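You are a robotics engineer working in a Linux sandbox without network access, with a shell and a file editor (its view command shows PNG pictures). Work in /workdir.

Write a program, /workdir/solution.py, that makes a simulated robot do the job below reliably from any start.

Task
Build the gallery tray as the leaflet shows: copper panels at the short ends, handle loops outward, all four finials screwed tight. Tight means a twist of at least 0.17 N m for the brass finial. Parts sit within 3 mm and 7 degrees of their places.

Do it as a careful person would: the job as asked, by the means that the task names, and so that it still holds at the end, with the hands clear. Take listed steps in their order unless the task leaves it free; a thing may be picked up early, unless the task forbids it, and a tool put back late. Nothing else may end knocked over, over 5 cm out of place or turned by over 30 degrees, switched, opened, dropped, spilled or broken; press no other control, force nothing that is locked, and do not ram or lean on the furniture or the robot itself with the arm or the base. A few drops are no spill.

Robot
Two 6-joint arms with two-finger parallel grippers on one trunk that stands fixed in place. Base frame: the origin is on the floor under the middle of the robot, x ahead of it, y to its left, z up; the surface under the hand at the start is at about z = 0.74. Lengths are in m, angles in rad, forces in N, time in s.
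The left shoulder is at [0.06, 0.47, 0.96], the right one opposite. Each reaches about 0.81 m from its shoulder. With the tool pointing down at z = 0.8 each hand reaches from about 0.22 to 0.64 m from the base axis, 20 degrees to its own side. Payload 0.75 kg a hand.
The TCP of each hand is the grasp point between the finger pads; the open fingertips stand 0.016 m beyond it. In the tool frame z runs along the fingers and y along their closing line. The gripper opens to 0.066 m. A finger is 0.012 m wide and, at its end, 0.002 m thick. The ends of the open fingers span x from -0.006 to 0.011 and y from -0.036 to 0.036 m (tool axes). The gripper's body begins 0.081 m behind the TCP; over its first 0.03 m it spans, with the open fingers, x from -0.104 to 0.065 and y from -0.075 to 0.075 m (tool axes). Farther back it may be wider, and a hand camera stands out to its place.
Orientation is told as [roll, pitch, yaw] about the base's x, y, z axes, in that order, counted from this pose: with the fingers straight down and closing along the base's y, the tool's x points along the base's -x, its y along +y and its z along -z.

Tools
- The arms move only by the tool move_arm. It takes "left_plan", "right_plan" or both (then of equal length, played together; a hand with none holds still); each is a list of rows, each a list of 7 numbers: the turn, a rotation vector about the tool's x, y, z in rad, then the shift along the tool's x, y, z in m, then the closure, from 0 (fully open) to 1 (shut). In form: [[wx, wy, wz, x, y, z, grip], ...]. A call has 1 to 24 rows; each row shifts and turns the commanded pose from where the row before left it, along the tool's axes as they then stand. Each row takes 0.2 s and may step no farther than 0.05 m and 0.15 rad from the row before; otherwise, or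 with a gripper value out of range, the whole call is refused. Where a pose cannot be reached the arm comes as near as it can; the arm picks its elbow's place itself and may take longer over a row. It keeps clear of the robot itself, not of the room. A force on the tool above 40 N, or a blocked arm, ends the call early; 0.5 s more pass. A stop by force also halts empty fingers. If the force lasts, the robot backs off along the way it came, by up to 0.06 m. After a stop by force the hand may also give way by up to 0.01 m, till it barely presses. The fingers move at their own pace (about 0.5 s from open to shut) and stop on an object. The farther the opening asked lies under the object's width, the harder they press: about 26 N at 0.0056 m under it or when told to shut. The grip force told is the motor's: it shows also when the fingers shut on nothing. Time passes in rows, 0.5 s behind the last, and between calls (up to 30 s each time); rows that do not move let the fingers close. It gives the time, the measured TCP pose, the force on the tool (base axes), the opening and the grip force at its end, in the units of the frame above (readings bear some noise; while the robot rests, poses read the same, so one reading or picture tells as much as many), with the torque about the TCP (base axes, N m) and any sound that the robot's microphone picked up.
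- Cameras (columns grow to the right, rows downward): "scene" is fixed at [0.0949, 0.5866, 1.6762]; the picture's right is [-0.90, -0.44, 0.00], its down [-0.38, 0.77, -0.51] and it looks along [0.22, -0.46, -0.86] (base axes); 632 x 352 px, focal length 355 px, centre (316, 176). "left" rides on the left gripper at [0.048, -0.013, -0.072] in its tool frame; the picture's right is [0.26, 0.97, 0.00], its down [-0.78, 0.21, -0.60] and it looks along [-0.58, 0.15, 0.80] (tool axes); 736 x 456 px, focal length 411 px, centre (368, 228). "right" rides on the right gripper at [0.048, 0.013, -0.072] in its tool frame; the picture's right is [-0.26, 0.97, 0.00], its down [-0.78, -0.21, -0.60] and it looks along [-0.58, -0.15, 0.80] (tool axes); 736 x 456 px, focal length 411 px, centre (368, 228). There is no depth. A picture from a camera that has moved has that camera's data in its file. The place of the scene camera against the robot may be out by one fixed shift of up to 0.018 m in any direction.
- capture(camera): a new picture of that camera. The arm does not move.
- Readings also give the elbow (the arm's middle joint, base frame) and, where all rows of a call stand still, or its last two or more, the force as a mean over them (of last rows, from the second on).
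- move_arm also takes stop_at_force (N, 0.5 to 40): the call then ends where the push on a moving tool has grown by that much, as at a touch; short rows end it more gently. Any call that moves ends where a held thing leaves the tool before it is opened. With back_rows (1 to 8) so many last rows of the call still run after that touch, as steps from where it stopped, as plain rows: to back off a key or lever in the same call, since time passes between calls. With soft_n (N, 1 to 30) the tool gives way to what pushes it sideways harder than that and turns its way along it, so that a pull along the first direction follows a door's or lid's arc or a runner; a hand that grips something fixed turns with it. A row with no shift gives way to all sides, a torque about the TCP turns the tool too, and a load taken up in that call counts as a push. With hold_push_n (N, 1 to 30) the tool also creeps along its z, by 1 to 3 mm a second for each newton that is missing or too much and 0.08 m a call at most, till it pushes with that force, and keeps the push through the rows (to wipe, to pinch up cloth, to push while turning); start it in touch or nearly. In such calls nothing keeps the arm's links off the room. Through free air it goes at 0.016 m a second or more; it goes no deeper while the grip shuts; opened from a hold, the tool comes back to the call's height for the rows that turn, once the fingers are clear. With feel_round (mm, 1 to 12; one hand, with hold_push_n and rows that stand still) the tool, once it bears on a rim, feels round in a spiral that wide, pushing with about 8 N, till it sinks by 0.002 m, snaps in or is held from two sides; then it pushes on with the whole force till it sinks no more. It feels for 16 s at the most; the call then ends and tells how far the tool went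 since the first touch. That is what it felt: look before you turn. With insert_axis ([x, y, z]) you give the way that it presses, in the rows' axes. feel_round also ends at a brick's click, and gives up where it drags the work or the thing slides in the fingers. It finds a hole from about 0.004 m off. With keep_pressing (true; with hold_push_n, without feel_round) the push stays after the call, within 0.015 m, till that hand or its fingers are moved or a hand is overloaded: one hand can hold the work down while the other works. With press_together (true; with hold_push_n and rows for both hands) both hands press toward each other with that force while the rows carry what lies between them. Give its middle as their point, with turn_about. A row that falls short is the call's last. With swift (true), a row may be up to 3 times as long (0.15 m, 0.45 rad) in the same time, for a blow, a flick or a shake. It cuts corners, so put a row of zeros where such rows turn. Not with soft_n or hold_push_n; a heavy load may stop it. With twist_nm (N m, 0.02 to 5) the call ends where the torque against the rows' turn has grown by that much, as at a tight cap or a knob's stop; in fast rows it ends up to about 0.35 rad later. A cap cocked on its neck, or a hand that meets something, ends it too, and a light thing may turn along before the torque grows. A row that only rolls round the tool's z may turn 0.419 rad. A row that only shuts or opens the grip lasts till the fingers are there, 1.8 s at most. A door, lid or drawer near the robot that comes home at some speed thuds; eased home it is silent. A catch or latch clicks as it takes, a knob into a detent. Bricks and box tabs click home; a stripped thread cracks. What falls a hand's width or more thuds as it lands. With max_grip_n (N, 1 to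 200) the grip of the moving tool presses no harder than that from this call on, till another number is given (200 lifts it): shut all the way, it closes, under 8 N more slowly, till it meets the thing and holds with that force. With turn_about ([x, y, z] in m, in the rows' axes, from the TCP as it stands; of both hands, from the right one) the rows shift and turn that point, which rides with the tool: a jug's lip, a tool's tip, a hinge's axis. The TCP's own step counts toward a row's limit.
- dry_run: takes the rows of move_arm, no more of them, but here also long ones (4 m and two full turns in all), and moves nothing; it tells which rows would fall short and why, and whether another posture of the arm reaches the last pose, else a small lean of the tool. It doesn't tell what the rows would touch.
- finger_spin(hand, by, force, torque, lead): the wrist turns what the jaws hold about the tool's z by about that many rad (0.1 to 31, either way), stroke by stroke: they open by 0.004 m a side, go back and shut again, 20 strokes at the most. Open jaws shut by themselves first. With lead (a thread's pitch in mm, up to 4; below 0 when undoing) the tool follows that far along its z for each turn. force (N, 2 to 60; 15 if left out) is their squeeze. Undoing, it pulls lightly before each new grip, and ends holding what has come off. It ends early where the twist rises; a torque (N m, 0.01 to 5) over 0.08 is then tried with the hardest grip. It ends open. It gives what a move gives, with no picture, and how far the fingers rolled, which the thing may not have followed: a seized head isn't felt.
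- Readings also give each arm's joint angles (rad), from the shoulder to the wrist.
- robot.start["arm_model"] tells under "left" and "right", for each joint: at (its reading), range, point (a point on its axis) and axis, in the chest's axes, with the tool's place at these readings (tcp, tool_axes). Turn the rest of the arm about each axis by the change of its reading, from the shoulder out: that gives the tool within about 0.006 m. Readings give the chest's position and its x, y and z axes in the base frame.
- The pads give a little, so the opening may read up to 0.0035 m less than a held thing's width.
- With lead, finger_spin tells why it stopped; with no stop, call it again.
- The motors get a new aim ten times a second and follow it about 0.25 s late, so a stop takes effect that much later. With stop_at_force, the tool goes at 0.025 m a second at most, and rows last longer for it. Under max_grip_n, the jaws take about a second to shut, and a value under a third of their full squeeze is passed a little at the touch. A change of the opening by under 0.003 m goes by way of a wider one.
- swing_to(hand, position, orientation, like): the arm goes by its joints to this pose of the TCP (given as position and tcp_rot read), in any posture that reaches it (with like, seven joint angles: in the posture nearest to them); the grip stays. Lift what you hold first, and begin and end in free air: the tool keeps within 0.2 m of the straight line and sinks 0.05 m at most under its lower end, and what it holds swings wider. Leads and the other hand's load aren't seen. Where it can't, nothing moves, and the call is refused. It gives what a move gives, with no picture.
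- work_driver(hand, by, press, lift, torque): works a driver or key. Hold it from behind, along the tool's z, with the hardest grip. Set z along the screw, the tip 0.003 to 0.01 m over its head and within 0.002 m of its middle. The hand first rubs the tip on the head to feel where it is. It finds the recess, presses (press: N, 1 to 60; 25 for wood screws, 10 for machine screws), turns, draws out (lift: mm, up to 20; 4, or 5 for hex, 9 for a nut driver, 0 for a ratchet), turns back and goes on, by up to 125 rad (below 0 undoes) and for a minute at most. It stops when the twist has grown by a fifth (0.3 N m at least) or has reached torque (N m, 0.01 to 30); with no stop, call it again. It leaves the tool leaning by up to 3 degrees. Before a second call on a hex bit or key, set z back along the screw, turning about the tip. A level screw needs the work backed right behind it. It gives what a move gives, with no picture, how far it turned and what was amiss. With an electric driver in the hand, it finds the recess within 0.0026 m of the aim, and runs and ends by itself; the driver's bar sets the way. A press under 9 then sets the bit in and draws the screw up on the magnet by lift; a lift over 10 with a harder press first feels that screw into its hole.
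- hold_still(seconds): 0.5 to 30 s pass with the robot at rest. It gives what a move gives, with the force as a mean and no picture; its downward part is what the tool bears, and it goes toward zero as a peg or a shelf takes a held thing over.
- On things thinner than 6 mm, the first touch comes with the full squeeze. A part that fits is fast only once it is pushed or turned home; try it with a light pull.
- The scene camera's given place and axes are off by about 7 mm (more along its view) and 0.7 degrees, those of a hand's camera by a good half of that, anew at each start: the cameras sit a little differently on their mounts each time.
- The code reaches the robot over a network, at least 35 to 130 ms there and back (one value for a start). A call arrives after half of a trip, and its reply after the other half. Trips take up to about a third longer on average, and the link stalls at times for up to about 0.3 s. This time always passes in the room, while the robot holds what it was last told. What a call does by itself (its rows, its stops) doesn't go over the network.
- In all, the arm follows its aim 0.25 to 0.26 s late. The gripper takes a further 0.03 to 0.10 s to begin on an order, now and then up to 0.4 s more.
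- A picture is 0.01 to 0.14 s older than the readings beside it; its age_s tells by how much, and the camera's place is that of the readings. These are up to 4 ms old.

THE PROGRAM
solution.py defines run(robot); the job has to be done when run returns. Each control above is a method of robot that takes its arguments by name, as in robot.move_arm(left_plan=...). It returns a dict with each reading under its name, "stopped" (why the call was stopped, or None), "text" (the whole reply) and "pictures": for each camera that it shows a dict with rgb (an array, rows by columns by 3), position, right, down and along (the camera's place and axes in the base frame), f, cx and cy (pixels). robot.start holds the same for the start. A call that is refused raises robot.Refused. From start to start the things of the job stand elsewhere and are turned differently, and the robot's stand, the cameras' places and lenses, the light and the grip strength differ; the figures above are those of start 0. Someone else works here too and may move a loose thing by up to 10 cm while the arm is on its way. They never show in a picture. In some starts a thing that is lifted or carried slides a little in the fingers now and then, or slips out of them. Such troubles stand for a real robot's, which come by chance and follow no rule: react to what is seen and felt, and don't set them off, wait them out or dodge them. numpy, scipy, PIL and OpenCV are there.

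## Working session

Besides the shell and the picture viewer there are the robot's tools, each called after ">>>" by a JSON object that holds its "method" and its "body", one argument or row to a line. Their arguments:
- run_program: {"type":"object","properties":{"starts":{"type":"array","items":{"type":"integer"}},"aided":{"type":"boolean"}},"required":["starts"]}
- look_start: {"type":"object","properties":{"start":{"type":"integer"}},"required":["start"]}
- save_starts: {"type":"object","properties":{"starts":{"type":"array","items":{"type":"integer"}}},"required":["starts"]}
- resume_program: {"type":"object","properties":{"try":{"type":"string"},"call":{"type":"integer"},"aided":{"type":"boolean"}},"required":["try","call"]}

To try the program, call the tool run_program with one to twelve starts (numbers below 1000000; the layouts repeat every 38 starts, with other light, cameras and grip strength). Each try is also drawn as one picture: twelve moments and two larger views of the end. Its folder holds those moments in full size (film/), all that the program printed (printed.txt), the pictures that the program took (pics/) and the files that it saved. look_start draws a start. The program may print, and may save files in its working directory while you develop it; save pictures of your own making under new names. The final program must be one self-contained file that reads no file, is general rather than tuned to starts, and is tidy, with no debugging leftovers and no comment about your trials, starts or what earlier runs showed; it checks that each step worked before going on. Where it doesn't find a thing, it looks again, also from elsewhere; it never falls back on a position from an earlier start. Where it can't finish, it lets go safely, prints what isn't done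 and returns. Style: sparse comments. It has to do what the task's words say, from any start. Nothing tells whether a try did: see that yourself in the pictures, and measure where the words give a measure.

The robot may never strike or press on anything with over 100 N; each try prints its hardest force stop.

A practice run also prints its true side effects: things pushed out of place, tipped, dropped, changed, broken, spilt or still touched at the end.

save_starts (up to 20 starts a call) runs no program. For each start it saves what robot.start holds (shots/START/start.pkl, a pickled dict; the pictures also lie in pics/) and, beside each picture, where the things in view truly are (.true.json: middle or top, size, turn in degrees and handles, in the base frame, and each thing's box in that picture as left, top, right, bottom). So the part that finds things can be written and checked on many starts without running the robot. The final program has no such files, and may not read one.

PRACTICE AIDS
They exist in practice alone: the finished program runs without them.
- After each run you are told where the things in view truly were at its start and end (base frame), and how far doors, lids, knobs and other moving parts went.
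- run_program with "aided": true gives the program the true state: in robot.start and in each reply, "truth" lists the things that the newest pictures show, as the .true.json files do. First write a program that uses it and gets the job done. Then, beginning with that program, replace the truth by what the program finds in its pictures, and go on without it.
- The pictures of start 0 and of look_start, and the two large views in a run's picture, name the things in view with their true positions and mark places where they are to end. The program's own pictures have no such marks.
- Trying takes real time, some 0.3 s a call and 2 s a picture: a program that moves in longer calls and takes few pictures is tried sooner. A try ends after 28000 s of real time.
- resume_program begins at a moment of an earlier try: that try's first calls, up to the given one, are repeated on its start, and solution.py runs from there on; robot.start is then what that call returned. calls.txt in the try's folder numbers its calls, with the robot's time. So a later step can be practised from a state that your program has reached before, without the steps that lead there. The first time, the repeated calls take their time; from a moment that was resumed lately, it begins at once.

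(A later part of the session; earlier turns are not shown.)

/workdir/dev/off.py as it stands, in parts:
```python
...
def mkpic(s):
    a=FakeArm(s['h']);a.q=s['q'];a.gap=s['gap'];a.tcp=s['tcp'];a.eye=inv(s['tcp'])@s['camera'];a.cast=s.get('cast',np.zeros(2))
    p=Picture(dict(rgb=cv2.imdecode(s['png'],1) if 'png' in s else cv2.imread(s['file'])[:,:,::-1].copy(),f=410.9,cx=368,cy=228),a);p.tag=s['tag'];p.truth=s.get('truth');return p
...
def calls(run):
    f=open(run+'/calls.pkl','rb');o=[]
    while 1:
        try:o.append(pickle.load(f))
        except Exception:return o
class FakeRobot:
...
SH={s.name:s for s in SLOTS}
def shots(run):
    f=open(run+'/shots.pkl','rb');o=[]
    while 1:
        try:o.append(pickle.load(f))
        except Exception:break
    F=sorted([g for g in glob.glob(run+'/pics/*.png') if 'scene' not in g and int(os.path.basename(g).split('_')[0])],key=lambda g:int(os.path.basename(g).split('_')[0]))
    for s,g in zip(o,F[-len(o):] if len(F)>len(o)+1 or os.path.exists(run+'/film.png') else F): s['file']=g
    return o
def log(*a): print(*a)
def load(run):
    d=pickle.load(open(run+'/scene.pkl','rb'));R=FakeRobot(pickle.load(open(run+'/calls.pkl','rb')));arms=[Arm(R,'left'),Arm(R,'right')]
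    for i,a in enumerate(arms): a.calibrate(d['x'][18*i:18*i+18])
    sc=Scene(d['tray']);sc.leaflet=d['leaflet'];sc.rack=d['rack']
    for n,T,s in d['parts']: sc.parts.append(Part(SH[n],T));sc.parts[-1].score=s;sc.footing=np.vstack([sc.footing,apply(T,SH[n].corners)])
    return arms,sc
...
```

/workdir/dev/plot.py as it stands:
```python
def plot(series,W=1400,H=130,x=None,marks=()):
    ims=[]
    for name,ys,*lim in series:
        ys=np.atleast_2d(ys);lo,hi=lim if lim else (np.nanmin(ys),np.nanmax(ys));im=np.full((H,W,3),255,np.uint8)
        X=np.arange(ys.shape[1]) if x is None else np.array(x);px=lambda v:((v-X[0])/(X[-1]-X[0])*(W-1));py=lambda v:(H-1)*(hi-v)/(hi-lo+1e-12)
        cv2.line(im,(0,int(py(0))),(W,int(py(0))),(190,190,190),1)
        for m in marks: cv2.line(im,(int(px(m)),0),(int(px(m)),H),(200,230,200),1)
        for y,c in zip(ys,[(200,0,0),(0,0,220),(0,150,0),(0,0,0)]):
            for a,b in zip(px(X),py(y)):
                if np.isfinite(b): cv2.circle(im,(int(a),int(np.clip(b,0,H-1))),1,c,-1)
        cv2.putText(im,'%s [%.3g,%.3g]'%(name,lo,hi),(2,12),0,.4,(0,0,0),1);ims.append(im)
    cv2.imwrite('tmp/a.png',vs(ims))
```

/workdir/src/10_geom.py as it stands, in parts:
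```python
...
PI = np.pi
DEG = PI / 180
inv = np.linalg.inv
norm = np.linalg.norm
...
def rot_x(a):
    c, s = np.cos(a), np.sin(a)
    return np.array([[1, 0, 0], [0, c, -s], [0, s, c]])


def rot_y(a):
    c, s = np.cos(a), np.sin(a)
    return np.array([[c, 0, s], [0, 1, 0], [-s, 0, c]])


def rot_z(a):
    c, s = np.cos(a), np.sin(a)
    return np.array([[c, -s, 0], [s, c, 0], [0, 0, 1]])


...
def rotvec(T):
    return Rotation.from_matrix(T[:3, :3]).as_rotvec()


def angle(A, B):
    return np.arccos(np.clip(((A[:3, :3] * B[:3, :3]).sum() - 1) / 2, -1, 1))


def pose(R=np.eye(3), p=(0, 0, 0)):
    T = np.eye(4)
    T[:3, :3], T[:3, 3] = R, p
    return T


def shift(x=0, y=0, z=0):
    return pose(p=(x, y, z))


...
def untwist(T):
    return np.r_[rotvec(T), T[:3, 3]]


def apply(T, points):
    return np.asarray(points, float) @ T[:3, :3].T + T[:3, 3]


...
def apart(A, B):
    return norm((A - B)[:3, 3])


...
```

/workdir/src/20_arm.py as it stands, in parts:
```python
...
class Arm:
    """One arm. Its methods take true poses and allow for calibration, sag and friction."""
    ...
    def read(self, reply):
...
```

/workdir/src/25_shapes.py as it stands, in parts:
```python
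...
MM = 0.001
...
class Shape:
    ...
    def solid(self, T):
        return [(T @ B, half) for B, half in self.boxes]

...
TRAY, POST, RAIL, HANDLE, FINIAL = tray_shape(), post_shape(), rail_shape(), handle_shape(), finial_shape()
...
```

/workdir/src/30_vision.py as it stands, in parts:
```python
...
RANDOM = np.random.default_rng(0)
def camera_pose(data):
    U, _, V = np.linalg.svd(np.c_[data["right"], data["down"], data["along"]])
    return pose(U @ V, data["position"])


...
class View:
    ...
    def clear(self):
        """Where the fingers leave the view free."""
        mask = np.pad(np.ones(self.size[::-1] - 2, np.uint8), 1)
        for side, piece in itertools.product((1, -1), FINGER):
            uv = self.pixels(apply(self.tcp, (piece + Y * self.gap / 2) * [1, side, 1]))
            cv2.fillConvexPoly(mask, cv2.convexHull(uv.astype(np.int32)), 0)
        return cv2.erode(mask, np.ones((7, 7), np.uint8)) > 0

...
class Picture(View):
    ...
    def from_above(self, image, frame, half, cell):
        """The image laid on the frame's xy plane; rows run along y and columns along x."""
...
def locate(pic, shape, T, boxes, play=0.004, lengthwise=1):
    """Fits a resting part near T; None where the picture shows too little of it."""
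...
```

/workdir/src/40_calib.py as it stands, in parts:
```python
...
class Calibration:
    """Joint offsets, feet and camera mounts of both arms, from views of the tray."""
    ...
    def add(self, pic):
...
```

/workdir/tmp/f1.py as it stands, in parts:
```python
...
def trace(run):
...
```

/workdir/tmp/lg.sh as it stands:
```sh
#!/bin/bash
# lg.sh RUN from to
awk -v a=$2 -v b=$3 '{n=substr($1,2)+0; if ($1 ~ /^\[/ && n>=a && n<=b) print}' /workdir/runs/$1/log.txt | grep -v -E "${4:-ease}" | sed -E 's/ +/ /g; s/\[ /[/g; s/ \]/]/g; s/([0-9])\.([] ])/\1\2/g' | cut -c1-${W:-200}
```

View /workdir/tmp/a.png

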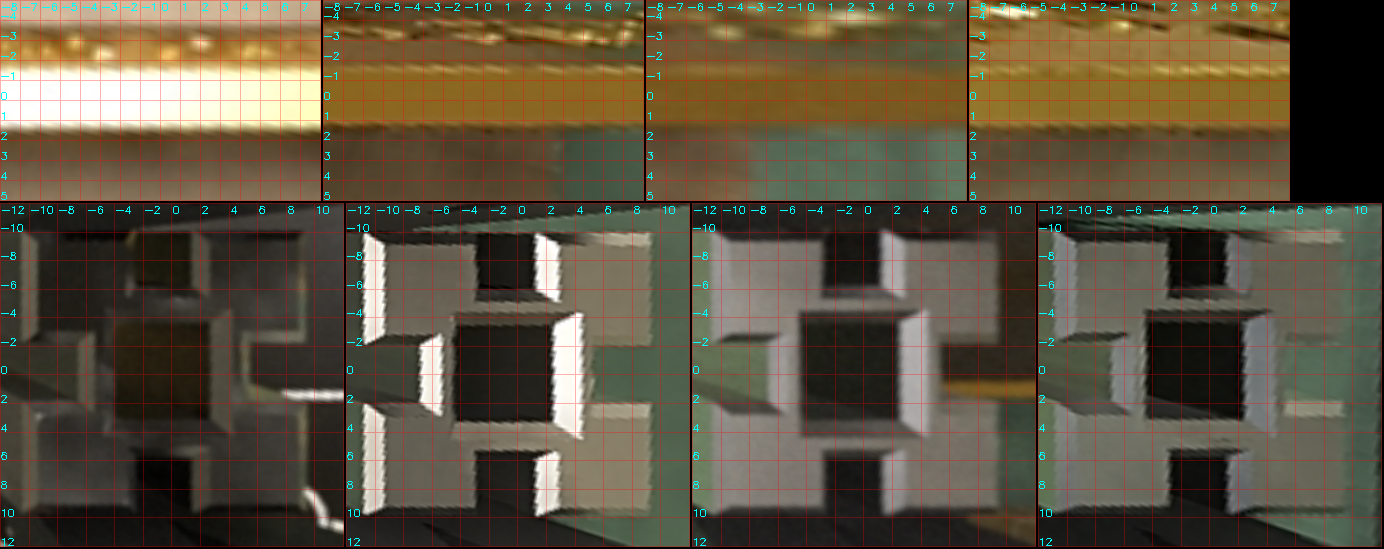

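```bash
cd /workdir; export OMP_NUM_THREADS=1; cut -c1-200 runs/019_*/log.txt | head -5; cat > tmp/f7.py <<'EOF'
exec(open('tmp/f1.py').read().split("if __name__")[0]);exec(open('dev/plot.py').read())
C=[];Q=[];J=[];K=[]
for run,h in (('runs/019_start19','right'),('runs/019_start20','left')):
    L=trace(run)[h];A=calls(run);sd=1 if h=='left' else -1
    for e in L: K.append(A[e['n']][0]);C.append(e['qs'][-1]);Q.append(e['q']);J.append(np.array(A[e['n']][2][h+'_joint angles'])[[0,1,3,4,5,6]]*[-sd,1,1,-sd,1,-sd])
C,Q,J=map(np.array,(C,Q,J));n=np.arange(len(C))
plot([('j%d'%j,[(C-Q)[n,j]*1e3,(C-J)[n,j]*1e3,np.sign(np.r_[0,np.diff(C[:,j])])[n]*l*.9],-l*(1+.7*(j in(1,2))),l) for j,l in enumerate((6,20,12,10,10,10))],marks=[i for i,m in enumerate(n) if K[m]=='swing_to'],W=1000,H=110)
EOF
python tmp/f7.py
```

```text
(no output)
```

View /workdir/tmp/a.png

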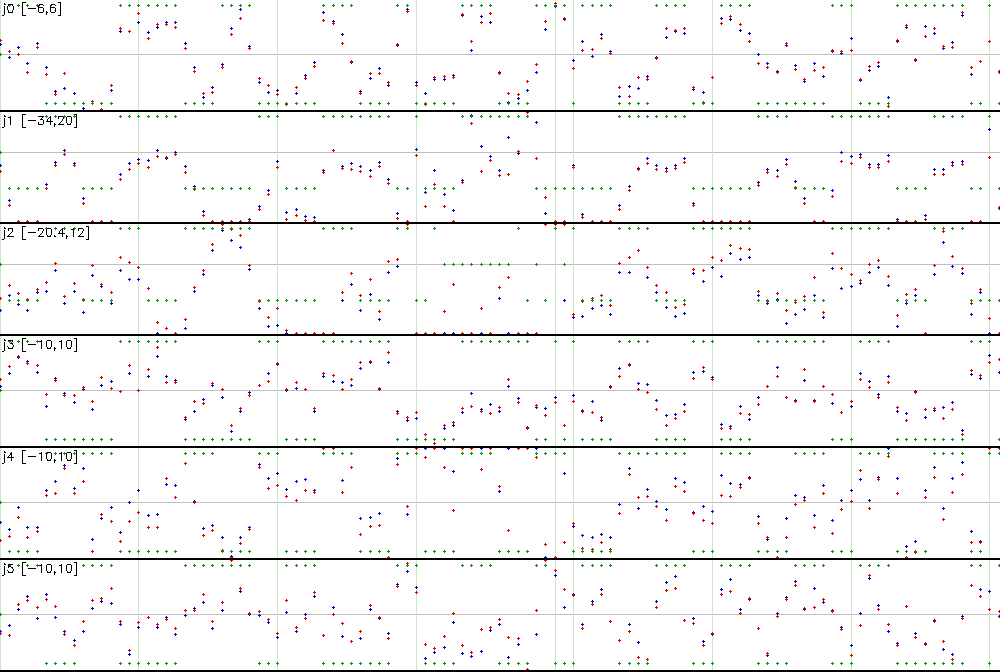

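```bash
cd /workdir; cat > tmp/f8.py <<'EOF'
import numpy as np,itertools
def sim(F,w,g,k,leak,sn,N=3000):
    r=np.random.default_rng(0);Ft=r.normal(3,.5,N);trim=np.zeros(N);o=[]
    for ep in range(8):
        s=np.sign(r.normal(size=N));tr=s.copy();trim*=leak;d=np.zeros(N);goal=np.zeros(N);q=F*tr+trim-s*Ft*r.uniform(0,1,N)
        for i in range(4):
            st=r.normal(0,[2,0.2,1,.1][i],N);tr=np.clip(tr+(st+k*(goal-q+r.normal(0,.5,N)))/w,-1,1);goal=goal+st;d+=r.normal(0,.5,N)
            c=goal+F*tr+trim+d+r.normal(0,sn,N);q=np.clip(q,c-Ft,c+Ft)
            if i<3: trim+=g*(goal-q+r.normal(0,.5,N))
        o.append(q-goal)
    return np.std(o)
for sn in (.4,1.2):
    print(sn,'now',sim(.5,3,.35,0,1,sn))
    R=sorted((round(sim(F,w,g,k,l,sn),2),F,w,g,k,l) for F,w,g,k,l in itertools.product((.5,1.5,2.5,3),(1.5,3),(0,.15,.35),(0,.5,1),(.5,1)))
    print(R[:6],[r for r in R if r[3]==.35][:3])
EOF
python tmp/f8.py; cat src/40_calib.py
```

```text
0.4 now 1.2143442246691096
[(np.float64(0.75), 2.5, 1.5, 0.35, 1, 0.5), (np.float64(0.77), 2.5, 1.5, 0.15, 1, 0.5), (np.float64(0.77), 2.5, 1.5, 0.35, 1, 1), (np.float64(0.78), 3, 1.5, 0.15, 1, 0.5), (np.float64(0.79), 1.5, 1.5, 0.35, 1, 0.5), (np.float64(0.79), 2.5, 1.5, 0.15, 1, 1)] [(np.float64(0.75), 2.5, 1.5, 0.35, 1, 0.5), (np.float64(0.77), 2.5, 1.5, 0.35, 1, 1), (np.float64(0.79), 1.5, 1.5, 0.35, 1, 0.5)]
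1.2 now 1.2572004174554716
[(np.float64(1.0), 1.5, 1.5, 0.15, 1, 0.5), (np.float64(1.0), 1.5, 1.5, 0.35, 1, 0.5), (np.float64(1.02), 2.5, 1.5, 0, 1, 0.5), (np.float64(1.02), 2.5, 1.5, 0, 1, 1), (np.float64(1.02), 2.5, 1.5, 0.15, 1, 0.5), (np.float64(1.03), 1.5, 1.5, 0.15, 0.5, 0.5)] [(np.float64(1.0), 1.5, 1.5, 0.35, 1, 0.5), (np.float64(1.03), 1.5, 1.5, 0.35, 0.5, 0.5), (np.float64(1.04), 1.5, 1.5, 0.35, 1, 1)]


# ---------------------------------------------------------------- self-calibration on the tray's inlay

def tray_guesses(pic, count=3):
    grey = pic.rgb.min(2)
    ground = cv2.morphologyEx(grey, cv2.MORPH_OPEN, np.ones((7, 7), np.uint8))
    paper = cv2.dilate(ground, np.ones((25, 25), np.uint8)) > 150
    metal = cv2.blur((pic.colours["brass"] | pic.colours["copper"]).astype(np.float32), (15, 15)) > 0.3
    lines = ((grey.astype(int) - ground > 35) & (ground < 90) & ~paper & ~metal).astype(np.float32)
    cell, half, middle = 0.002, np.array([0.3, 0.4]), np.array([0.43, 0])
    seen = pic.from_above(cv2.blur(lines, (3, 3)), shift(*middle, TABLE + FLOOR), half, cell)
    seen = cv2.GaussianBlur(seen, (0, 0), 2) - 0.5 * cv2.GaussianBlur(seen, (0, 0), 8)
    found = []
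    for yaw in np.arange(0, PI, 6 * DEG):
        stamp = np.zeros((125, 125), np.float32)
        at = np.round(apply(flat(0, 0, 0, yaw), TRAY.inlay[:, :3])[:, :2] / cell).astype(int) + 62
        stamp[at[:, 1], at[:, 0]] = 1 + (np.abs(TRAY.inlay[:, 3:5]).max(1) > 0.9999)
        _, score, _, where = cv2.minMaxLoc(cv2.filter2D(seen, -1, stamp, borderType=cv2.BORDER_CONSTANT))
        found.append((score, flat(*(middle - half + np.array(where) * cell), TABLE + FLOOR, yaw)))
    return [T for _, T in sorted(found, key=lambda f: -f[0])[:count]]


def find_inlay(pic, guess=None):
    """A fit of the bare tray that is free in all six ways, or None. The wrist may be far from its readings."""
    def starts():
        if guess is not None:
            yield guess, (3,)
            yield guess, (16, 10, 6, 4)
        other = copy(pic)
        for error in sorted(grid(*[range(-140, 141, 70)] * 2, [0]), key=norm):
            other.q = pic.q + np.r_[0, 0, 0, error]
            other.place()
            for T in tray_guesses(other):
                yield pic.camera @ other.to_camera @ T, (16, 12, 9, 6, 4)

    best, free = None, np.array([0.2] * 3 + [0.05] * 3)
    for tries, (T, radii) in enumerate(starts()):
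        T = Fit(pic, T, TRAY.border, T, free, radii).pose
        fit = Fit(pic, T, TRAY.inlay, T, free)
        if fit.count > (best.count if best else 230) and fit.match > 0.6:
            best = fit
        if best and best.match > 0.8 - 0.005 * tries:
            break
    return best


class Calibration:
    """Joint offsets, feet and camera mounts of both arms, from views of the tray."""

    SPREAD = np.array([0.03, 0.012, 0.025, 0.06, 0.05, 0.07] + [0.007, 0.007, 1e-5] + [0.004] * 3
                      + [0.0045] * 3 + [0.005] * 3)
    NOISE = np.diag([0.0007] * 3 + [0.0002] * 3) ** 2

    def __init__(self, arms):
        self.arms, self.views = arms, []
        self.x = np.zeros(36)
        self.cost = 0.0

    def tray(self, x=None, place=-1):
        px, py, yaw = (self.x if x is None else x)[36:].reshape(-1, 3)[place]
        return flat(px, py, TABLE + FLOOR, yaw)

    def solve(self, views, x):
        prior = 1 / np.r_[self.SPREAD, self.SPREAD, np.full(len(x) - 36, 100.0)] ** 2
        for _ in range(4):
            H, g, cost = np.diag(prior), -prior * x, prior @ x ** 2
            for arm, q, T, weight, place in views:
                own = np.arange(18) + 18 * self.arms.index(arm)

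                def miss(y):
                    arm.calibrate(y[own])
                    return untwist(inv(arm.true_pose(q) @ arm.eye @ T) @ self.tray(y, place))

                r, J = miss(x), np.zeros((6, len(x)))
                for i in [*own, *range(36 + 3 * place, 39 + 3 * place)]:
                    J[:, i] = (miss(x + 1e-5 * (np.arange(len(x)) == i)) - r) / 1e-5
                H += J.T @ weight @ J
                g -= J.T @ weight @ r
                cost += r @ weight @ r
            step = np.linalg.solve(H, g)
            x, cost = x + step, cost - step @ g
            if np.abs(step).max() < 0.002:
                break
        return x, cost

    def add(self, pic):
        found = find_inlay(pic, self.tray() if self.views else None)
        if found is None:
            return False
        half_turn = flat(0, 0, 0, PI * (found.pose[1, 0] < 0))
        seen, count = found.pose @ half_turn, len(self.views)
        turn = np.kron(np.eye(2), half_turn[:3, :3])
        weight = inv(0.1 * turn @ inv(found.information) @ turn + self.NOISE)
        options = [self.x] * bool(self.views) + [np.r_[self.x, seen[:2, 3], yaw_of(seen)]]
        for x in options:  # the second option: the tray has been moved
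            views = self.views + [(pic.arm, pic.q, pic.to_camera @ seen, weight, (len(x) - 39) // 3)]
            x, cost = self.solve(views, x)
            if cost < self.cost + 50:
                self.views, self.x, self.cost = views, x, cost
                break
        for i, arm in enumerate(self.arms):
            arm.calibrate(self.x[18 * i:18 * i + 18])
        return len(self.views) > count


def view_pose(arm, target, distance, yaw, tilt, roll=0, row=170):
    """A tool pose whose camera sees the target between the open fingers, at that picture row."""
    T = tool((0, 0, 0), yaw, tilt, roll)
    ray = np.array([0, (row - 228) / 411, 1])
    T[:3, 3] = target - apply(T @ arm.eye, distance * ray / norm(ray))
    return T


def calibration_poses(arm, centre):
    """Views of the tray over a wide range of the wrist's joints."""
    heading = np.arctan2(*(centre - arm.shoulder)[1::-1])
    options = []
    for yaw, tilt, roll, distance in itertools.product(range(-160, 161, 20), range(-35, 36, 10), range(-30, 31, 15),
                                                       (0.23, 0.28)):
        T = view_pose(arm, centre, distance, heading + yaw * DEG, tilt * DEG, roll * DEG)
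        if T[2, 3] > TABLE + 0.125 and T[0, 3] < centre[0] + 0.06 and arm.reaches(T, 0.01):
            options.append((arm.motors(T), tilt, T))
    wanted = [(0, 0.8, 0), (0.4, 1.5, 0.6), (-0.4, 1.0, 1.3), (0.3, 1.1, 2.2), (-0.3, 1.6, 0.3), (0.4, 0.9, -0.5),
              (-0.3, 1.4, -1.3), (0, 1.0, -2.2)]
    return [min(options, key=lambda o: norm((o[0][3:] - w) * [1, 1, 1.5]) + 0.012 * max(0, -o[1]))[2] for w in wanted]
```

```bash
cd /workdir; export OMP_NUM_THREADS=1; cat > tmp/k2.py <<'EOF'
exec(open('dev/off.py').read())
np.set_printoptions(precision=2)
OUT={}
for run in sorted(glob.glob('runs/018_*')):
    if run[-2:]=='t3': continue
    C=calls(run);S=shots(run);res=[]
    for mode in (0,1):
        R=FakeRobot(C[0]);arms=[Arm(R,'left'),Arm(R,'right')];cal=Calibration(arms)
        for s in [s for s in S if s['tag']=='calibrate']:
            a=arms[s['h']=='right'];a.read(C[s['call']-1][2])
            if not mode: a.q=s['q']
            cal.add(Picture(dict(rgb=cv2.imread(s['file'])[:,:,::-1].copy()),a))
        res.append([a.eye for a in arms]);print(run[-2:],mode,len(cal.views),'%.0f'%cal.cost,end=' ')
    print([untwist(res[1][i]@inv(res[0][i]))*1e3 for i in (0,1)]);OUT[run]=res
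pickle.dump(OUT,open('tmp/eyes.pkl','wb'))
EOF
python tmp/k2.py
```

```text
t1 0 18 33 t1 1 18 318 [array([-0.  ,  0.09,  0.  , -0.14, -0.46,  0.52]), array([ 1.39,  2.83,  0.04,  1.52, -1.2 ,  0.18])]
13 0 18 40 13 1 18 223 [array([ 1.45, -1.5 , -0.  , -1.15,  0.24,  0.43]), array([ 1.55, -0.78, -0.03, -1.72,  0.41,  0.46])]
15 0 18 40 15 1 17 226 [array([ 0.47, -2.01,  0.02, -0.49, -0.42, -0.12]), array([-0.75, -0.5 ,  0.04, -1.17, -1.29,  0.83])]
19 0 18 41 19 1 18 243 [array([ 0.3 ,  0.14,  0.01, -0.18, -0.4 , -0.06]), array([-0.22, -0.14,  0.08,  0.36, -1.42,  0.83])]
20 0 18 60 20 1 18 247 [array([-0.84, -0.49, -0.01,  0.08,  0.22,  0.32]), array([-2.32, -1.57,  0.03,  1.48, -0.06, -0.42])]
t6 0 18 52 t6 1 18 309 [array([-0.83,  0.65,  0.02, -0.22, -0.5 , -0.07]), array([-1.04,  1.55,  0.1 ,  0.86, -1.93,  0.04])]
t8 0 18 31 t8 1 18 265 [array([-0.21, -0.9 , -0.  ,  0.77, -0.22,  0.58]), array([-1.09,  0.3 ,  0.01,  1.05, -0.05,  1.  ])]
```

```bash
cd /workdir; export OMP_NUM_THREADS=1; cat > tmp/f5.py <<'EOF'
exec(open('dev/off.py').read())
np.set_printoptions(precision=2)
for run in sorted(glob.glob('runs/018_*'))[:4]:
  C=calls(run)
  for h in ('left','right'):
    a=Arm(FakeRobot(C[0]),h);Rr=[];dr=[];dp=[];P=[];sh=[];MV=[]
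    for n,(k,kw,r) in enumerate(C[1:],1):
        if k=='move_arm': old=a.reading;a.read(r);rows=len(kw.get(h+'_plan',[]))
        if k=='capture' and kw['camera']==h:
            T=camera_pose(r['pictures'][h]);R=a.reading[:3,:3];Rr.append(R);dr.append(rotvec(T@inv(a.reading@a.mount)));dp.append(T[:3,3]-a.reading[:3,3]);P.append(T[:3,3]);sh.append(rows<=2)
    Rr,dr,dp,P,sh=map(np.array,(Rr,dr,dp,P,sh));A=np.concatenate([Rr,np.tile(np.eye(3),(len(Rr),1,1))],2)
    x=np.linalg.lstsq(A.reshape(-1,6),dr.ravel(),rcond=None)[0];y=np.linalg.lstsq(A.reshape(-1,6),dp.ravel(),rcond=None)[0];e=dp-A@y;er=dr-A@x
    print(run[-2:],h[0],'rot',x[3:]*1e3,'mount',y[:3]*1e3,'base',y[3:]*1e3,'short',e[sh].std(0)*1e3 if sh.any() else 0,er[sh].std()*1e3 if sh.any() else 0,'long',e[~sh].std(0)*1e3,'%.2f'%(er[~sh].std()*1e3))
EOF
python tmp/f5.py
```

```text
t1 l rot [ 0.98 -0.39 -0.29] mount [ 48.39 -12.78 -72.28] base [ 0.55  0.23 -0.63] short [0.52 0.45 0.4 ] 1.5795568153286235 long [0.38 0.27 0.4 ] 1.39
t1 r rot [ 1.77 -0.99 -1.19] mount [ 48.35  12.78 -72.38] base [ 1.49  0.64 -0.33] short [0.25 0.23 0.75] 1.1218894579191347 long [0.41 0.25 0.23] 1.35
13 l rot [0.17 0.69 0.08] mount [ 48.34 -12.85 -72.37] base [-0.53 -0.36 -0.74] short [0.21 0.24 0.35] 0.8123860720836349 long [0.34 0.35 0.28] 1.45
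13 r rot [0.18 0.6  0.71] mount [ 48.35  12.76 -72.49] base [-1.64 -0.78 -0.41] short [0.26 0.23 0.43] 0.8510902374133928 long [0.45 0.26 0.35] 1.37
15 l rot [ 0.6   1.15 -1.03] mount [ 48.35 -12.79 -72.47] base [-0.43  0.42 -0.77] short [0.24 0.21 0.44] 1.2615337281856962 long [0.34 0.26 0.25] 1.40
15 r rot [ 0.61  0.84 -1.77] mount [ 48.39  12.7  -72.14] base [-1.04  1.26 -0.01] short [0.22 0.2  0.54] 0.8370785939503594 long [0.28 0.32 0.29] 1.75
19 l rot [0.55 0.14 0.27] mount [ 48.33 -12.81 -72.23] base [ 0.17  0.68 -0.59] short [0.3  0.23 0.28] 0.8534805994016951 long [0.3  0.26 0.5 ] 1.16
19 r rot [0.94 0.15 0.39] mount [ 48.24  12.91 -71.7 ] base [0.65 1.46 0.35] short [0. 0. 0.] 0.3894632858791636 long [0.31 0.26 0.33] 1.05
```

```bash
cd /workdir; export OMP_NUM_THREADS=1; cat > tmp/f9.py <<'EOF'
exec(open('dev/off.py').read())
np.set_printoptions(precision=2)
for h,sd in (('left',1),('right',-1)):
    N=pose(rot_z(-sd*15*DEG)@rot_y(-37*DEG)@rot_z(PI/2),np.array([48.35,-12.8*sd,-72.35])*MM);D=[]
    for f in glob.glob('shots/*/start.pkl'):
        st=pickle.load(open(f,'rb'));a=Arm(FakeRobot(st),h);D.append(np.r_[rotvec(a.mount@inv(N)),(a.mount-N)[:3,3],a.lens[0]/1e3]*1e3)
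    print(len(D),np.mean(D,0),np.std(D,0),np.abs(D).max(0))
EOF
python tmp/f9.py
cat > tmp/v1.py <<'EOF'
exec(open('dev/off.py').read())
np.set_printoptions(precision=2)
POS={};NEG={}
for run in sorted(glob.glob('runs/018_*')):
    S=shots(run)
    for i,s in enumerate(S):
        if s['tag']!='take': continue
        n,T,_=min([x for x in s['scene'][1] if not x[2]],key=lambda x:np.linalg.norm(apply(x[1],SH[x[0]].edges[:,:3])[:,:2]-apply(s['tcp'],[0,0,.012])[:2],axis=1).min());sh=SH[n]
        for j in (i-1,i):
            p=mkpic(S[j]);B=[b for m,U,_ in s['scene'][1] if U is not T for b in SH[m].solid(U)]+TRAY.solid(s['scene'][0]);k=(n[-5:],j==i)
            f=locate(p,sh,T,B,.002 if j==i else .004);POS.setdefault(k,[]).append((f.match+f.colour/2,f.match,f.colour,f.count,run[-2:],j) if f else (0,0,0,0,run[-2:],j))
            for r in range(3):
                a=RANDOM.uniform(0,7);d=RANDOM.uniform(.015,.06)*np.array([np.cos(a),np.sin(a),0]);f=locate(p,sh,shift(*d)@T,B,.002 if j==i else .004)
                if f and apart(f.pose,T)>.004: NEG.setdefault(k,[]).append((f.match+f.colour/2,f.match,f.colour,f.count,run[-2:],round(apart(f.pose,T)*1e3)))
F=lambda L:' '.join('(%.2f %.2f %d %s:%d)'%x[1:] for x in L)
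for k in sorted(POS): print(k,len(POS[k]),'POS',F(sorted(POS[k])[:4]),'NEG',F(sorted(NEG.get(k,[]))[-3:]))
EOF
python tmp/v1.py; W=100 tmp/lg.sh 018_start6 481 481
```

```text
38 [  1.81   6.37   2.92  -0.04   0.02   0.68 410.9 ] [0.86 1.1  0.82 0.59 0.49 0.39 0.  ] [  3.7    8.11   5.52   2.07   1.02   2.79 410.9 ]
38 [ -1.39   6.11  -2.99  -0.13  -0.     0.22 410.9 ] [1.06 1.13 0.99 1.22 1.24 0.18 0.  ] [  3.9    9.16   4.63   2.02   2.18   0.69 410.9 ]
('andle', False) 16 POS (0.71 0.75 89 13:223) (0.69 0.79 90 13:219) (0.66 0.97 113 t6:145) (0.80 0.70 101 15:154) NEG (0.50 0.56 51 20:33) (0.51 0.59 78 20:16) (0.58 0.62 78 t8:6)
('andle', True) 16 POS (0.00 0.00 0 13:220) (0.58 0.71 69 15:155) (0.49 0.91 63 15:159) (0.65 0.75 75 13:224) NEG (0.35 0.58 54 t6:41) (0.40 0.85 34 t8:24) (0.56 0.75 57 t6:13)
('inial', False) 27 POS (0.53 0.96 56 15:194) (0.56 0.96 58 20:175) (0.56 0.96 58 20:216) (0.58 0.96 60 13:262) NEG (0.20 0.00 21 t6:23) (0.23 0.00 24 15:23) (0.69 0.93 68 20:60)
('inial', True) 27 POS (0.46 0.96 46 15:195) (0.47 0.96 46 13:263) (0.55 0.83 51 t6:180) (0.52 0.96 53 t8:182) NEG 
('panel', False) 55 POS (0.91 0.00 106 13:170) (0.89 0.51 83 t1:133) (0.87 0.64 90 15:134) (0.74 0.96 82 t1:84) NEG (0.90 0.94 74 t6:18) (0.91 0.93 69 19:18) (0.91 0.93 62 13:27)
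('panel', True) 55 POS (0.60 0.00 52 13:171) (0.63 0.44 52 t8:96) (0.80 0.60 65 15:135) (0.80 0.68 65 19:160) NEG (0.85 0.93 51 19:23) (0.87 0.92 48 20:39) (0.93 0.93 54 19:26)
('post', False) 50 POS (0.42 0.92 47 13:75) (0.54 0.92 60 13:67) (0.57 0.92 63 13:57) (0.57 0.92 63 t6:64) NEG (0.50 0.92 67 13:64) (0.55 0.85 40 20:49) (0.88 0.90 89 t8:64)
('post', True) 50 POS (0.58 0.00 61 13:72) (0.56 0.92 62 13:44) (0.79 0.46 84 13:63) (0.58 0.92 64 t6:73) NEG (0.20 0.57 21 13:34) (0.24 0.60 24 t8:21) (0.15 0.92 22 t8:33)
('rail', False) 14 POS (0.60 0.89 130 20:152) (0.57 0.96 69 20:145) (0.64 0.96 77 t6:127) (0.65 0.96 78 13:208) NEG (0.59 0.97 99 20:21) (0.64 0.88 120 15:7) (0.68 0.97 131 20:26)
('rail', True) 14 POS (0.25 0.00 33 20:151) (0.55 0.83 60 20:153) (0.67 0.84 78 t6:118) (0.67 0.96 78 20:157) NEG (0.40 0.90 45 20:14) (0.49 0.94 40 13:59) (0.54 0.86 53 t6:54)
[481 784s p122] part 63 0.394 0.918 [0 -0 0.7 -0.7 -0.4 -0]
[481 784s p122] TROUBLE a rail is not where it was
```

```bash
cd /workdir; export OMP_NUM_THREADS=1; cat > tmp/h4.py <<'EOF'
exec(open('dev/off.py').read())
np.set_printoptions(precision=1)
def held_panels(pat='018'):
  for run in sorted(glob.glob('runs/%s_*'%pat)):
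    S=shots(run);I=[i for i,s in enumerate(S) if s['held'] and 'panel' in s['held'] and s['tag']=='carry' and not S[i-1]['held']]
    st=FakeRobot(pickle.load(open(run+'/calls.pkl','rb')))
    for i in I[:6]:
      for j in (i,i+1):
        s=dict(S[j]);a=Arm(st,s['h']);d=(inv(a.reading)@camera_pose(st.start['pictures'][s['h']]))[:3,3]-np.array([48.35,-12.8*a.side,-72.35])*MM;s['tcp']=s['tcp']@shift(*d)
        if s['held']: yield run[-2:],j,mkpic(s),s['tcp']@shift(-d[0],0,-d[2])@S[i]['hold'],SH[s['held']]
CELL=.0004
def petals():
    im=np.zeros((141,331),np.float32)
    for x in (-37.5,-12.5,12.5,37.5):
        for k in range(8):
            a=(k+.5)*PI/4;cv2.ellipse(im,((165+(x+7.9*np.cos(a))/.4,70+7.9*np.sin(a)/.4),(7.8/.4,4.2/.4),a/DEG),1,-1)
    return im
PET=petals()
def face(p,T,shape,img):
    sd=np.sign(apply(inv(T),p.camera[:3,3])[1]);F=T@shift(0,sd*.0015,.0195)@pose(rot_x(-PI/2));return p.from_above(img,F,(.066,.028),CELL)
def act(p,T,shape,mode):
    im=face(p,T,shape,np.log(p.soft+15));ok=face(p,T,shape,p.clear.astype(np.float32))>.99;ok=cv2.erode(ok.astype(np.uint8),np.ones((5,5)))
    if mode==0:
        g=norm(cv2.Sobel(cv2.GaussianBlur(im,(0,0),.8),-1,1,0),axis=2);g=g/(g+.5);t=np.abs(cv2.Sobel(cv2.GaussianBlur(PET,(0,0),1.5),-1,1,0))
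    else:
        base=np.median(im[35:105][ok[35:105]>0],0);g=norm(im-base,axis=2);g=g/(g+.25);t=PET
    hp=lambda a,w,s:(a-cv2.GaussianBlur(a*w,(0,0),s)/(cv2.GaussianBlur(w,(0,0),s)+1e-3))*w
    return hp(g,ok.astype(np.float32),12),hp(t,np.ones_like(t),12)
if __name__=='__main__':
  ims=[]
  for r,j,p,T,sh in held_panels():
    o=[]
    for mode in (0,1):
        g,t=act(p,T,sh,mode);c=cv2.matchTemplate(np.pad(g,20),t,cv2.TM_CCORR);_,m,_,w=cv2.minMaxLoc(c);c2=c.copy();cv2.circle(c2,w,6,0,-1);o+=[(w[0]-20)*.4,(w[1]-20)*.4,10*c2.max()/m]
    print(r,j,p.arm.name[0],np.array(o),end='\n' if len(ims)%2 else ' ');ims.append(0)
EOF
python tmp/h4.py
```

```text
t1 86 l [-1.6 -1.2  4.5 -1.6 -1.6  3.8] t1 87 l [-1.6 -1.2  4.4 -1.6 -1.2  4.4]
t1 91 r [1.2 2.  6.3 1.2 1.2 5.9] t1 92 r [1.2 2.  7.5 1.2 1.2 5.2]
t1 96 l [-2.  -1.2  4.  -2.  -1.6  3.7] t1 97 l [-2.  -1.2  4.1 -2.  -1.2  4.2]
t1 105 l [-0.4  4.4  4.1 -0.4  4.   3.6] t1 106 l [-0.4  4.4  4.2 -0.4  4.   4. ]
t1 118 l [ 0.  -1.6  4.7  0.  -1.6  3.8] t1 119 l [ 0.  -1.6  4.4  0.  -1.6  3.6]
t1 130 l [-1.6 -1.2  6.2 -1.6 -1.2  4.8] t1 131 l [-1.6 -1.2  5.6 -1.6 -1.2  4.8]
13 82 l [ 0.8  0.   5.7  0.8 -0.4  6. ] 13 83 l [ 0.8  0.   5.8  0.8 -0.4  5.3]
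13 87 r [-1.6  1.2  5.  -2.   0.8  4.8] 13 88 r [-1.6  1.2  4.8 -1.6  1.2  4.3]
13 94 l [-0.8  8.   4.4 -0.8  8.   4. ] 13 95 l [-0.8  8.   3.7 -1.2  8.   4.2]
13 102 l [-1.2  0.   6.1 -1.2  0.   4.7] 13 103 l [-0.8  0.4  6.1 -1.2 -0.4  5.4]
13 107 l [1.2 0.4 6.2 1.2 0.  5.8] 13 108 l [1.2 0.  6.7 1.2 0.  5.6]
13 112 l [ 0.4 -0.4  7.3  0.4 -0.8  6.1] 13 113 l [ 0.8 -0.4  7.1  0.8 -0.8  6.5]
15 94 l [-1.2 -2.   5.1 -1.2 -2.   3.5] 15 95 l [-1.2 -2.   5.  -1.2 -2.4  3.8]
15 99 l [ 0.  -2.4  5.5  0.  -2.8  5.1] 15 100 l [ 0.  -2.4  5.   0.  -2.4  4.9]
15 104 l [-1.6  2.4  5.4 -1.6  2.   5.3] 15 105 l [-1.6  2.4  5.9 -1.6  2.   5.5]
15 121 l [-1.2 -2.4  5.5 -1.2 -2.4  3.9] 15 122 l [-1.2 -2.4  5.3 -1.2 -2.4  4.1]
15 126 l [ 0.4 -2.   5.7  0.4 -2.   4.6] 15 127 l [ 0.4 -2.   5.9  0.4 -2.   5. ]
15 131 l [ 1.2 -2.8  7.3  0.8 -3.6  5.5] 15 132 l [ 1.2 -2.4  7.2  1.2 -3.2  5.3]
19 75 l [ 0.8  0.8  8.2  0.8 -0.4  7.1] 19 76 l [0.8 1.2 6.3 0.8 0.8 7. ]
19 90 l [-1.2  0.8  7.8 -1.2 -1.2  7.6] 19 91 l [-1.2  0.8  6.7 -1.2  0.4  7.2]
19 96 l [0.4 0.4 7.4 0.8 0.8 6.8] 19 97 l [0.4 0.4 7.4 0.8 0.4 6.8]
19 112 l [-1.6  0.4  7.3 -1.6  0.4  5.6] 19 113 l [-1.6  0.4  7.8 -1.2  0.8  6.6]
19 126 l [0.8 0.  8.5 0.8 0.4 8.7] 19 127 l [0.8 0.4 8.6 0.8 0.  6.6]
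19 135 l [0.4 0.8 8.  0.8 0.4 6.4] 19 136 l [-1.6  0.8  8.8  0.8  0.4  6.8]
20 79 l [ 0.  -0.4  4.8  0.  -0.4  4.5] 20 80 l [ 0.  -0.4  5.2  0.  -0.4  5.4]
20 85 l [0.  0.  6.5 0.  0.4 4.7] 20 86 l [0.  0.  7.  0.  0.  4.7]
20 91 l [-0.4  0.4  5.7 -0.8  0.   4.1] 20 92 l [-0.4  0.4  6.6 -0.8  0.   5.3]
20 96 l [-2.4 -0.4  6.3 -2.4 -0.4  5.1] 20 97 l [-2.4 -0.4  6.4 -2.4 -0.4  6.1]
20 109 l [-2.   4.4  6.6 -2.   4.4  5.8] 20 110 l [-2.4  3.6  6.8 -2.   4.   6. ]
20 121 l [-3.2  0.   6.5 -2.8  0.   5.2] 20 122 l [-1.2 -5.6  7.5 -2.  -5.6  5.9]
t6 83 l [0.8 0.4 5.1 0.8 0.4 5.3] t6 84 l [0.8 0.4 6.2 0.4 0.  5.8]
t6 89 l [0.8 0.8 5.3 0.8 0.8 5.3] t6 90 l [0.8 0.4 6.1 0.8 0.4 4.8]
t6 94 l [1.2 1.2 5.9 1.2 0.8 5.6] t6 95 l [1.2 1.2 6.5 1.2 0.4 5.5]
t6 99 l [0.  0.4 5.8 0.  0.4 5.8] t6 100 l [0.  0.4 5.7 0.  0.  4.2]
t6 104 l [-0.4  0.   7.5 -0.4  0.   5.5] t6 105 l [ 0.   0.8  6.2 -0.4  0.4  5.2]
t6 109 r [-1.6 -0.8  6.3 -2.  -1.2  5.2] t6 110 r [-1.6 -1.2  5.4 -1.6 -1.2  5.1]
t8 76 l [0.8 1.6 7.1 1.2 0.8 6.7] t8 77 l [0.8 1.2 5.9 1.2 0.8 5.2]
t8 82 l [-0.4  0.4  5.1 -0.4  0.   4.7] t8 83 l [-0.4  0.   5.2 -0.4  0.   3.9]
t8 87 l [0.  0.  5.8 0.  0.  5.5] t8 88 l [0.  0.4 5.5 0.  0.4 4.9]
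t8 92 l [-0.4  0.   5.4 -0.4  0.   4.3] t8 93 l [-0.4  0.   6.  -0.4  0.   4.1]
t8 97 l [-2.   1.2  6.3 -2.4  0.8  4.6] t8 98 l [-2.   1.2  6.8 -2.4  1.2  5.1]
t8 102 l [0.8 0.8 6.  1.2 0.4 4.1] t8 103 l [0.8 1.2 5.6 0.8 0.8 5.7]
```

```bash
cd /workdir; export OMP_NUM_THREADS=1; cat > tmp/h5.py <<'EOF'
exec(open('tmp/h4.py').read().split("if __name__")[0])
def flower_pattern(edge):
    x,z=np.meshgrid(np.arange(-165,166)*.4,np.arange(-70,71)*.4)
    w=(x%25-12.5)+1j*z;w=np.abs(w)*np.exp(1j*(np.angle(w)%(PI/4)-PI/8))
    return ((np.hypot((w.real-7.9)/3.9,w.imag/2.1)<1)*(np.abs(x)<50)+edge*(np.abs(z)>19.5)).astype(np.float32)
def find(p,T,sh,edge,pen):
    g,_=act(p,T,sh,1);t=flower_pattern(edge);t=cv2.GaussianBlur(t,(0,0),1)-cv2.GaussianBlur(t,(0,0),12);best=[];v,u=np.nonzero(g);c0=(np.median(u),70.)
    for a in np.arange(-.3,.31,.015):
        M=cv2.getRotationMatrix2D(c0,a/DEG,1);tt=cv2.warpAffine(t,M,(331,141));c=cv2.matchTemplate(np.pad(g,28),tt,cv2.TM_CCORR);_,m,_,w=cv2.minMaxLoc(c)
        m/=norm(g)*norm(t*(g!=0));best.append((m*(1-pen*min(abs(a),.05)),(w[0]-28)*.4,(w[1]-28)*.4,a*1e3))
    return max(best)
R=[];N=[]
for r,j,p,T,sh in held_panels():
    R.append([find(p,T,sh,e,pen) for e,pen in ((0,0),(.5,0),(1,0),(0,.5),(.5,.5))]);N.append((r,j))
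R=np.array(R);ok=np.abs(R[:,0,2])<2.3
for k in range(5): print(k,'score %.2f min %.2f'%(R[:,k,0].mean(),R[:,k,0].min()),'std',R[ok,k,1:].std(0),'pair',np.sqrt(np.mean(np.clip((R[::2,k,1:]-R[1::2,k,1:])**2,0,[9,9,3600]),0)))
for n,r in list(zip(N,R))[::2]: print(*n,'%.2f'%r[0,0],r[0,1:],r[1,1:],end=' | ' if n[1]%2 else '\n')
EOF
python tmp/h5.py | sed -E 's/ +/ /g'
```

```text
0 score 0.55 min 0.21 std [ 1.2 0.9 19.5] pair [ 0.2 0.6 20.2]
1 score 0.63 min 0.27 std [ 1.2 0.9 23.8] pair [ 0.2 0.5 21. ]
2 score 0.64 min 0.28 std [ 1.2 0.9 29.7] pair [ 0.2 0.5 26.8]
3 score 0.55 min 0.20 std [ 1.2 0.9 13.6] pair [ 0.2 0.6 14.5]
4 score 0.62 min 0.27 std [ 1.2 0.9 17.6] pair [ 0.2 0.5 19.6]
t1 86 0.72 [-1.6 -1.6 0. ] [-1.6 -1.6 0. ]
t1 91 0.55 [1.2 1.2 0. ] [1.2 1.2 0. ] | t1 96 0.68 [-2. -1.6 0. ] [ -2. -1.2 -15. ]
t1 105 0.64 [-0.4 4. 0. ] [-0.4 4. 0. ] | t1 118 0.70 [ 0. -1.6 0. ] [ 0. -1.6 0. ]
t1 130 0.56 [-1.6 -1.2 0. ] [-1.6 -1.2 0. ]
13 82 0.54 [ 0.8 -0.4 0. ] [0.8 0. 0. ]
13 87 0.55 [-2. 0.8 0. ] [ -1.6 1.2 -30. ] | 13 94 0.53 [-0.4 8.8 0. ] [-0.4 8.8 45. ]
13 102 0.45 [-1.2 0. 0. ] [-1.2 0. 0. ]
13 107 0.52 [1.2 0. 0. ] [1.2 0.4 0. ] | 13 112 0.43 [ 0.4 -0.8 0. ] [ 0.4 -0.8 0. ]
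15 94 0.62 [-1.2 -2. 0. ] [ -1.2 -1.6 -45. ]
15 99 0.69 [ 0. -2.8 0. ] [ 0. -2.4 -30. ] | 15 104 0.58 [ -1.6 2. -60. ] [ -1.6 2. -60. ]
15 121 0.64 [-1.2 -2.4 0. ] [-1.2 -2.4 0. ] | 15 126 0.62 [ 0.4 -2. -30. ] [ 0.4 -2. -45. ]
15 131 0.33 [ 0.8 -3.6 0. ] [ 0.8 -3.2 -30. ] | 19 75 0.31 [0.8 0. 0. ] [0.8 0.4 0. ] | 19 90 0.25 [-1.2 -1.2 0. ] [-1.2 0. 0. ]
19 96 0.52 [ 0.8 0.8 30. ] [0.8 0.8 0. ]
19 112 0.53 [-1.6 0.4 0. ] [-1.6 0.4 0. ]
19 126 0.21 [ 0.8 0. 45. ] [ 0.8 0.4 30. ]
19 135 0.48 [ 1.2 0. 45. ] [ 1.2 0.4 30. ] | 20 79 0.39 [ 0. -0.4 0. ] [ 0. 0.4 -60. ] | 20 85 0.58 [0. 0.4 0. ] [0. 0.4 0. ] | 20 91 0.37 [-0.8 0. 0. ] [ -0.8 0.4 -60. ] | 20 96 0.52 [-2.4 -0.4 0. ] [-2.4 0. 0. ]
20 109 0.55 [-2. 4.4 0. ] [-2. 4.4 0. ] | 20 121 0.59 [-2.8 0. 0. ] [-2.8 0. 0. ] | t6 83 0.38 [ 0.8 0.8 -60. ] [ 0.8 0.8 -75. ] | t6 89 0.63 [0.8 0.4 0. ] [ 0.8 0.8 -15. ] | t6 94 0.54 [1.2 0.8 0. ] [1.2 0.8 0. ]
t6 99 0.58 [0. 0.4 0. ] [0. 0.4 0. ] | t6 104 0.54 [-0.4 0. 0. ] [0. 0.4 0. ]
t6 109 0.69 [-2. -1.2 0. ] [-2. -1.2 0. ] | t8 76 0.54 [1.2 0.8 0. ] [1.2 0.8 0. ]
t8 82 0.67 [-0.4 0. 0. ] [-0.4 0.4 0. ]
t8 87 0.68 [0. 0.4 0. ] [0. 0.4 0. ] | t8 92 0.71 [-0.4 0. 0. ] [-0.4 0. 0. ]
t8 97 0.49 [-2.4 0.8 30. ] [-2.4 0.8 30. ] | t8 102 0.60 [1.2 0.4 0. ] [1.2 0.4 0. ]
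```

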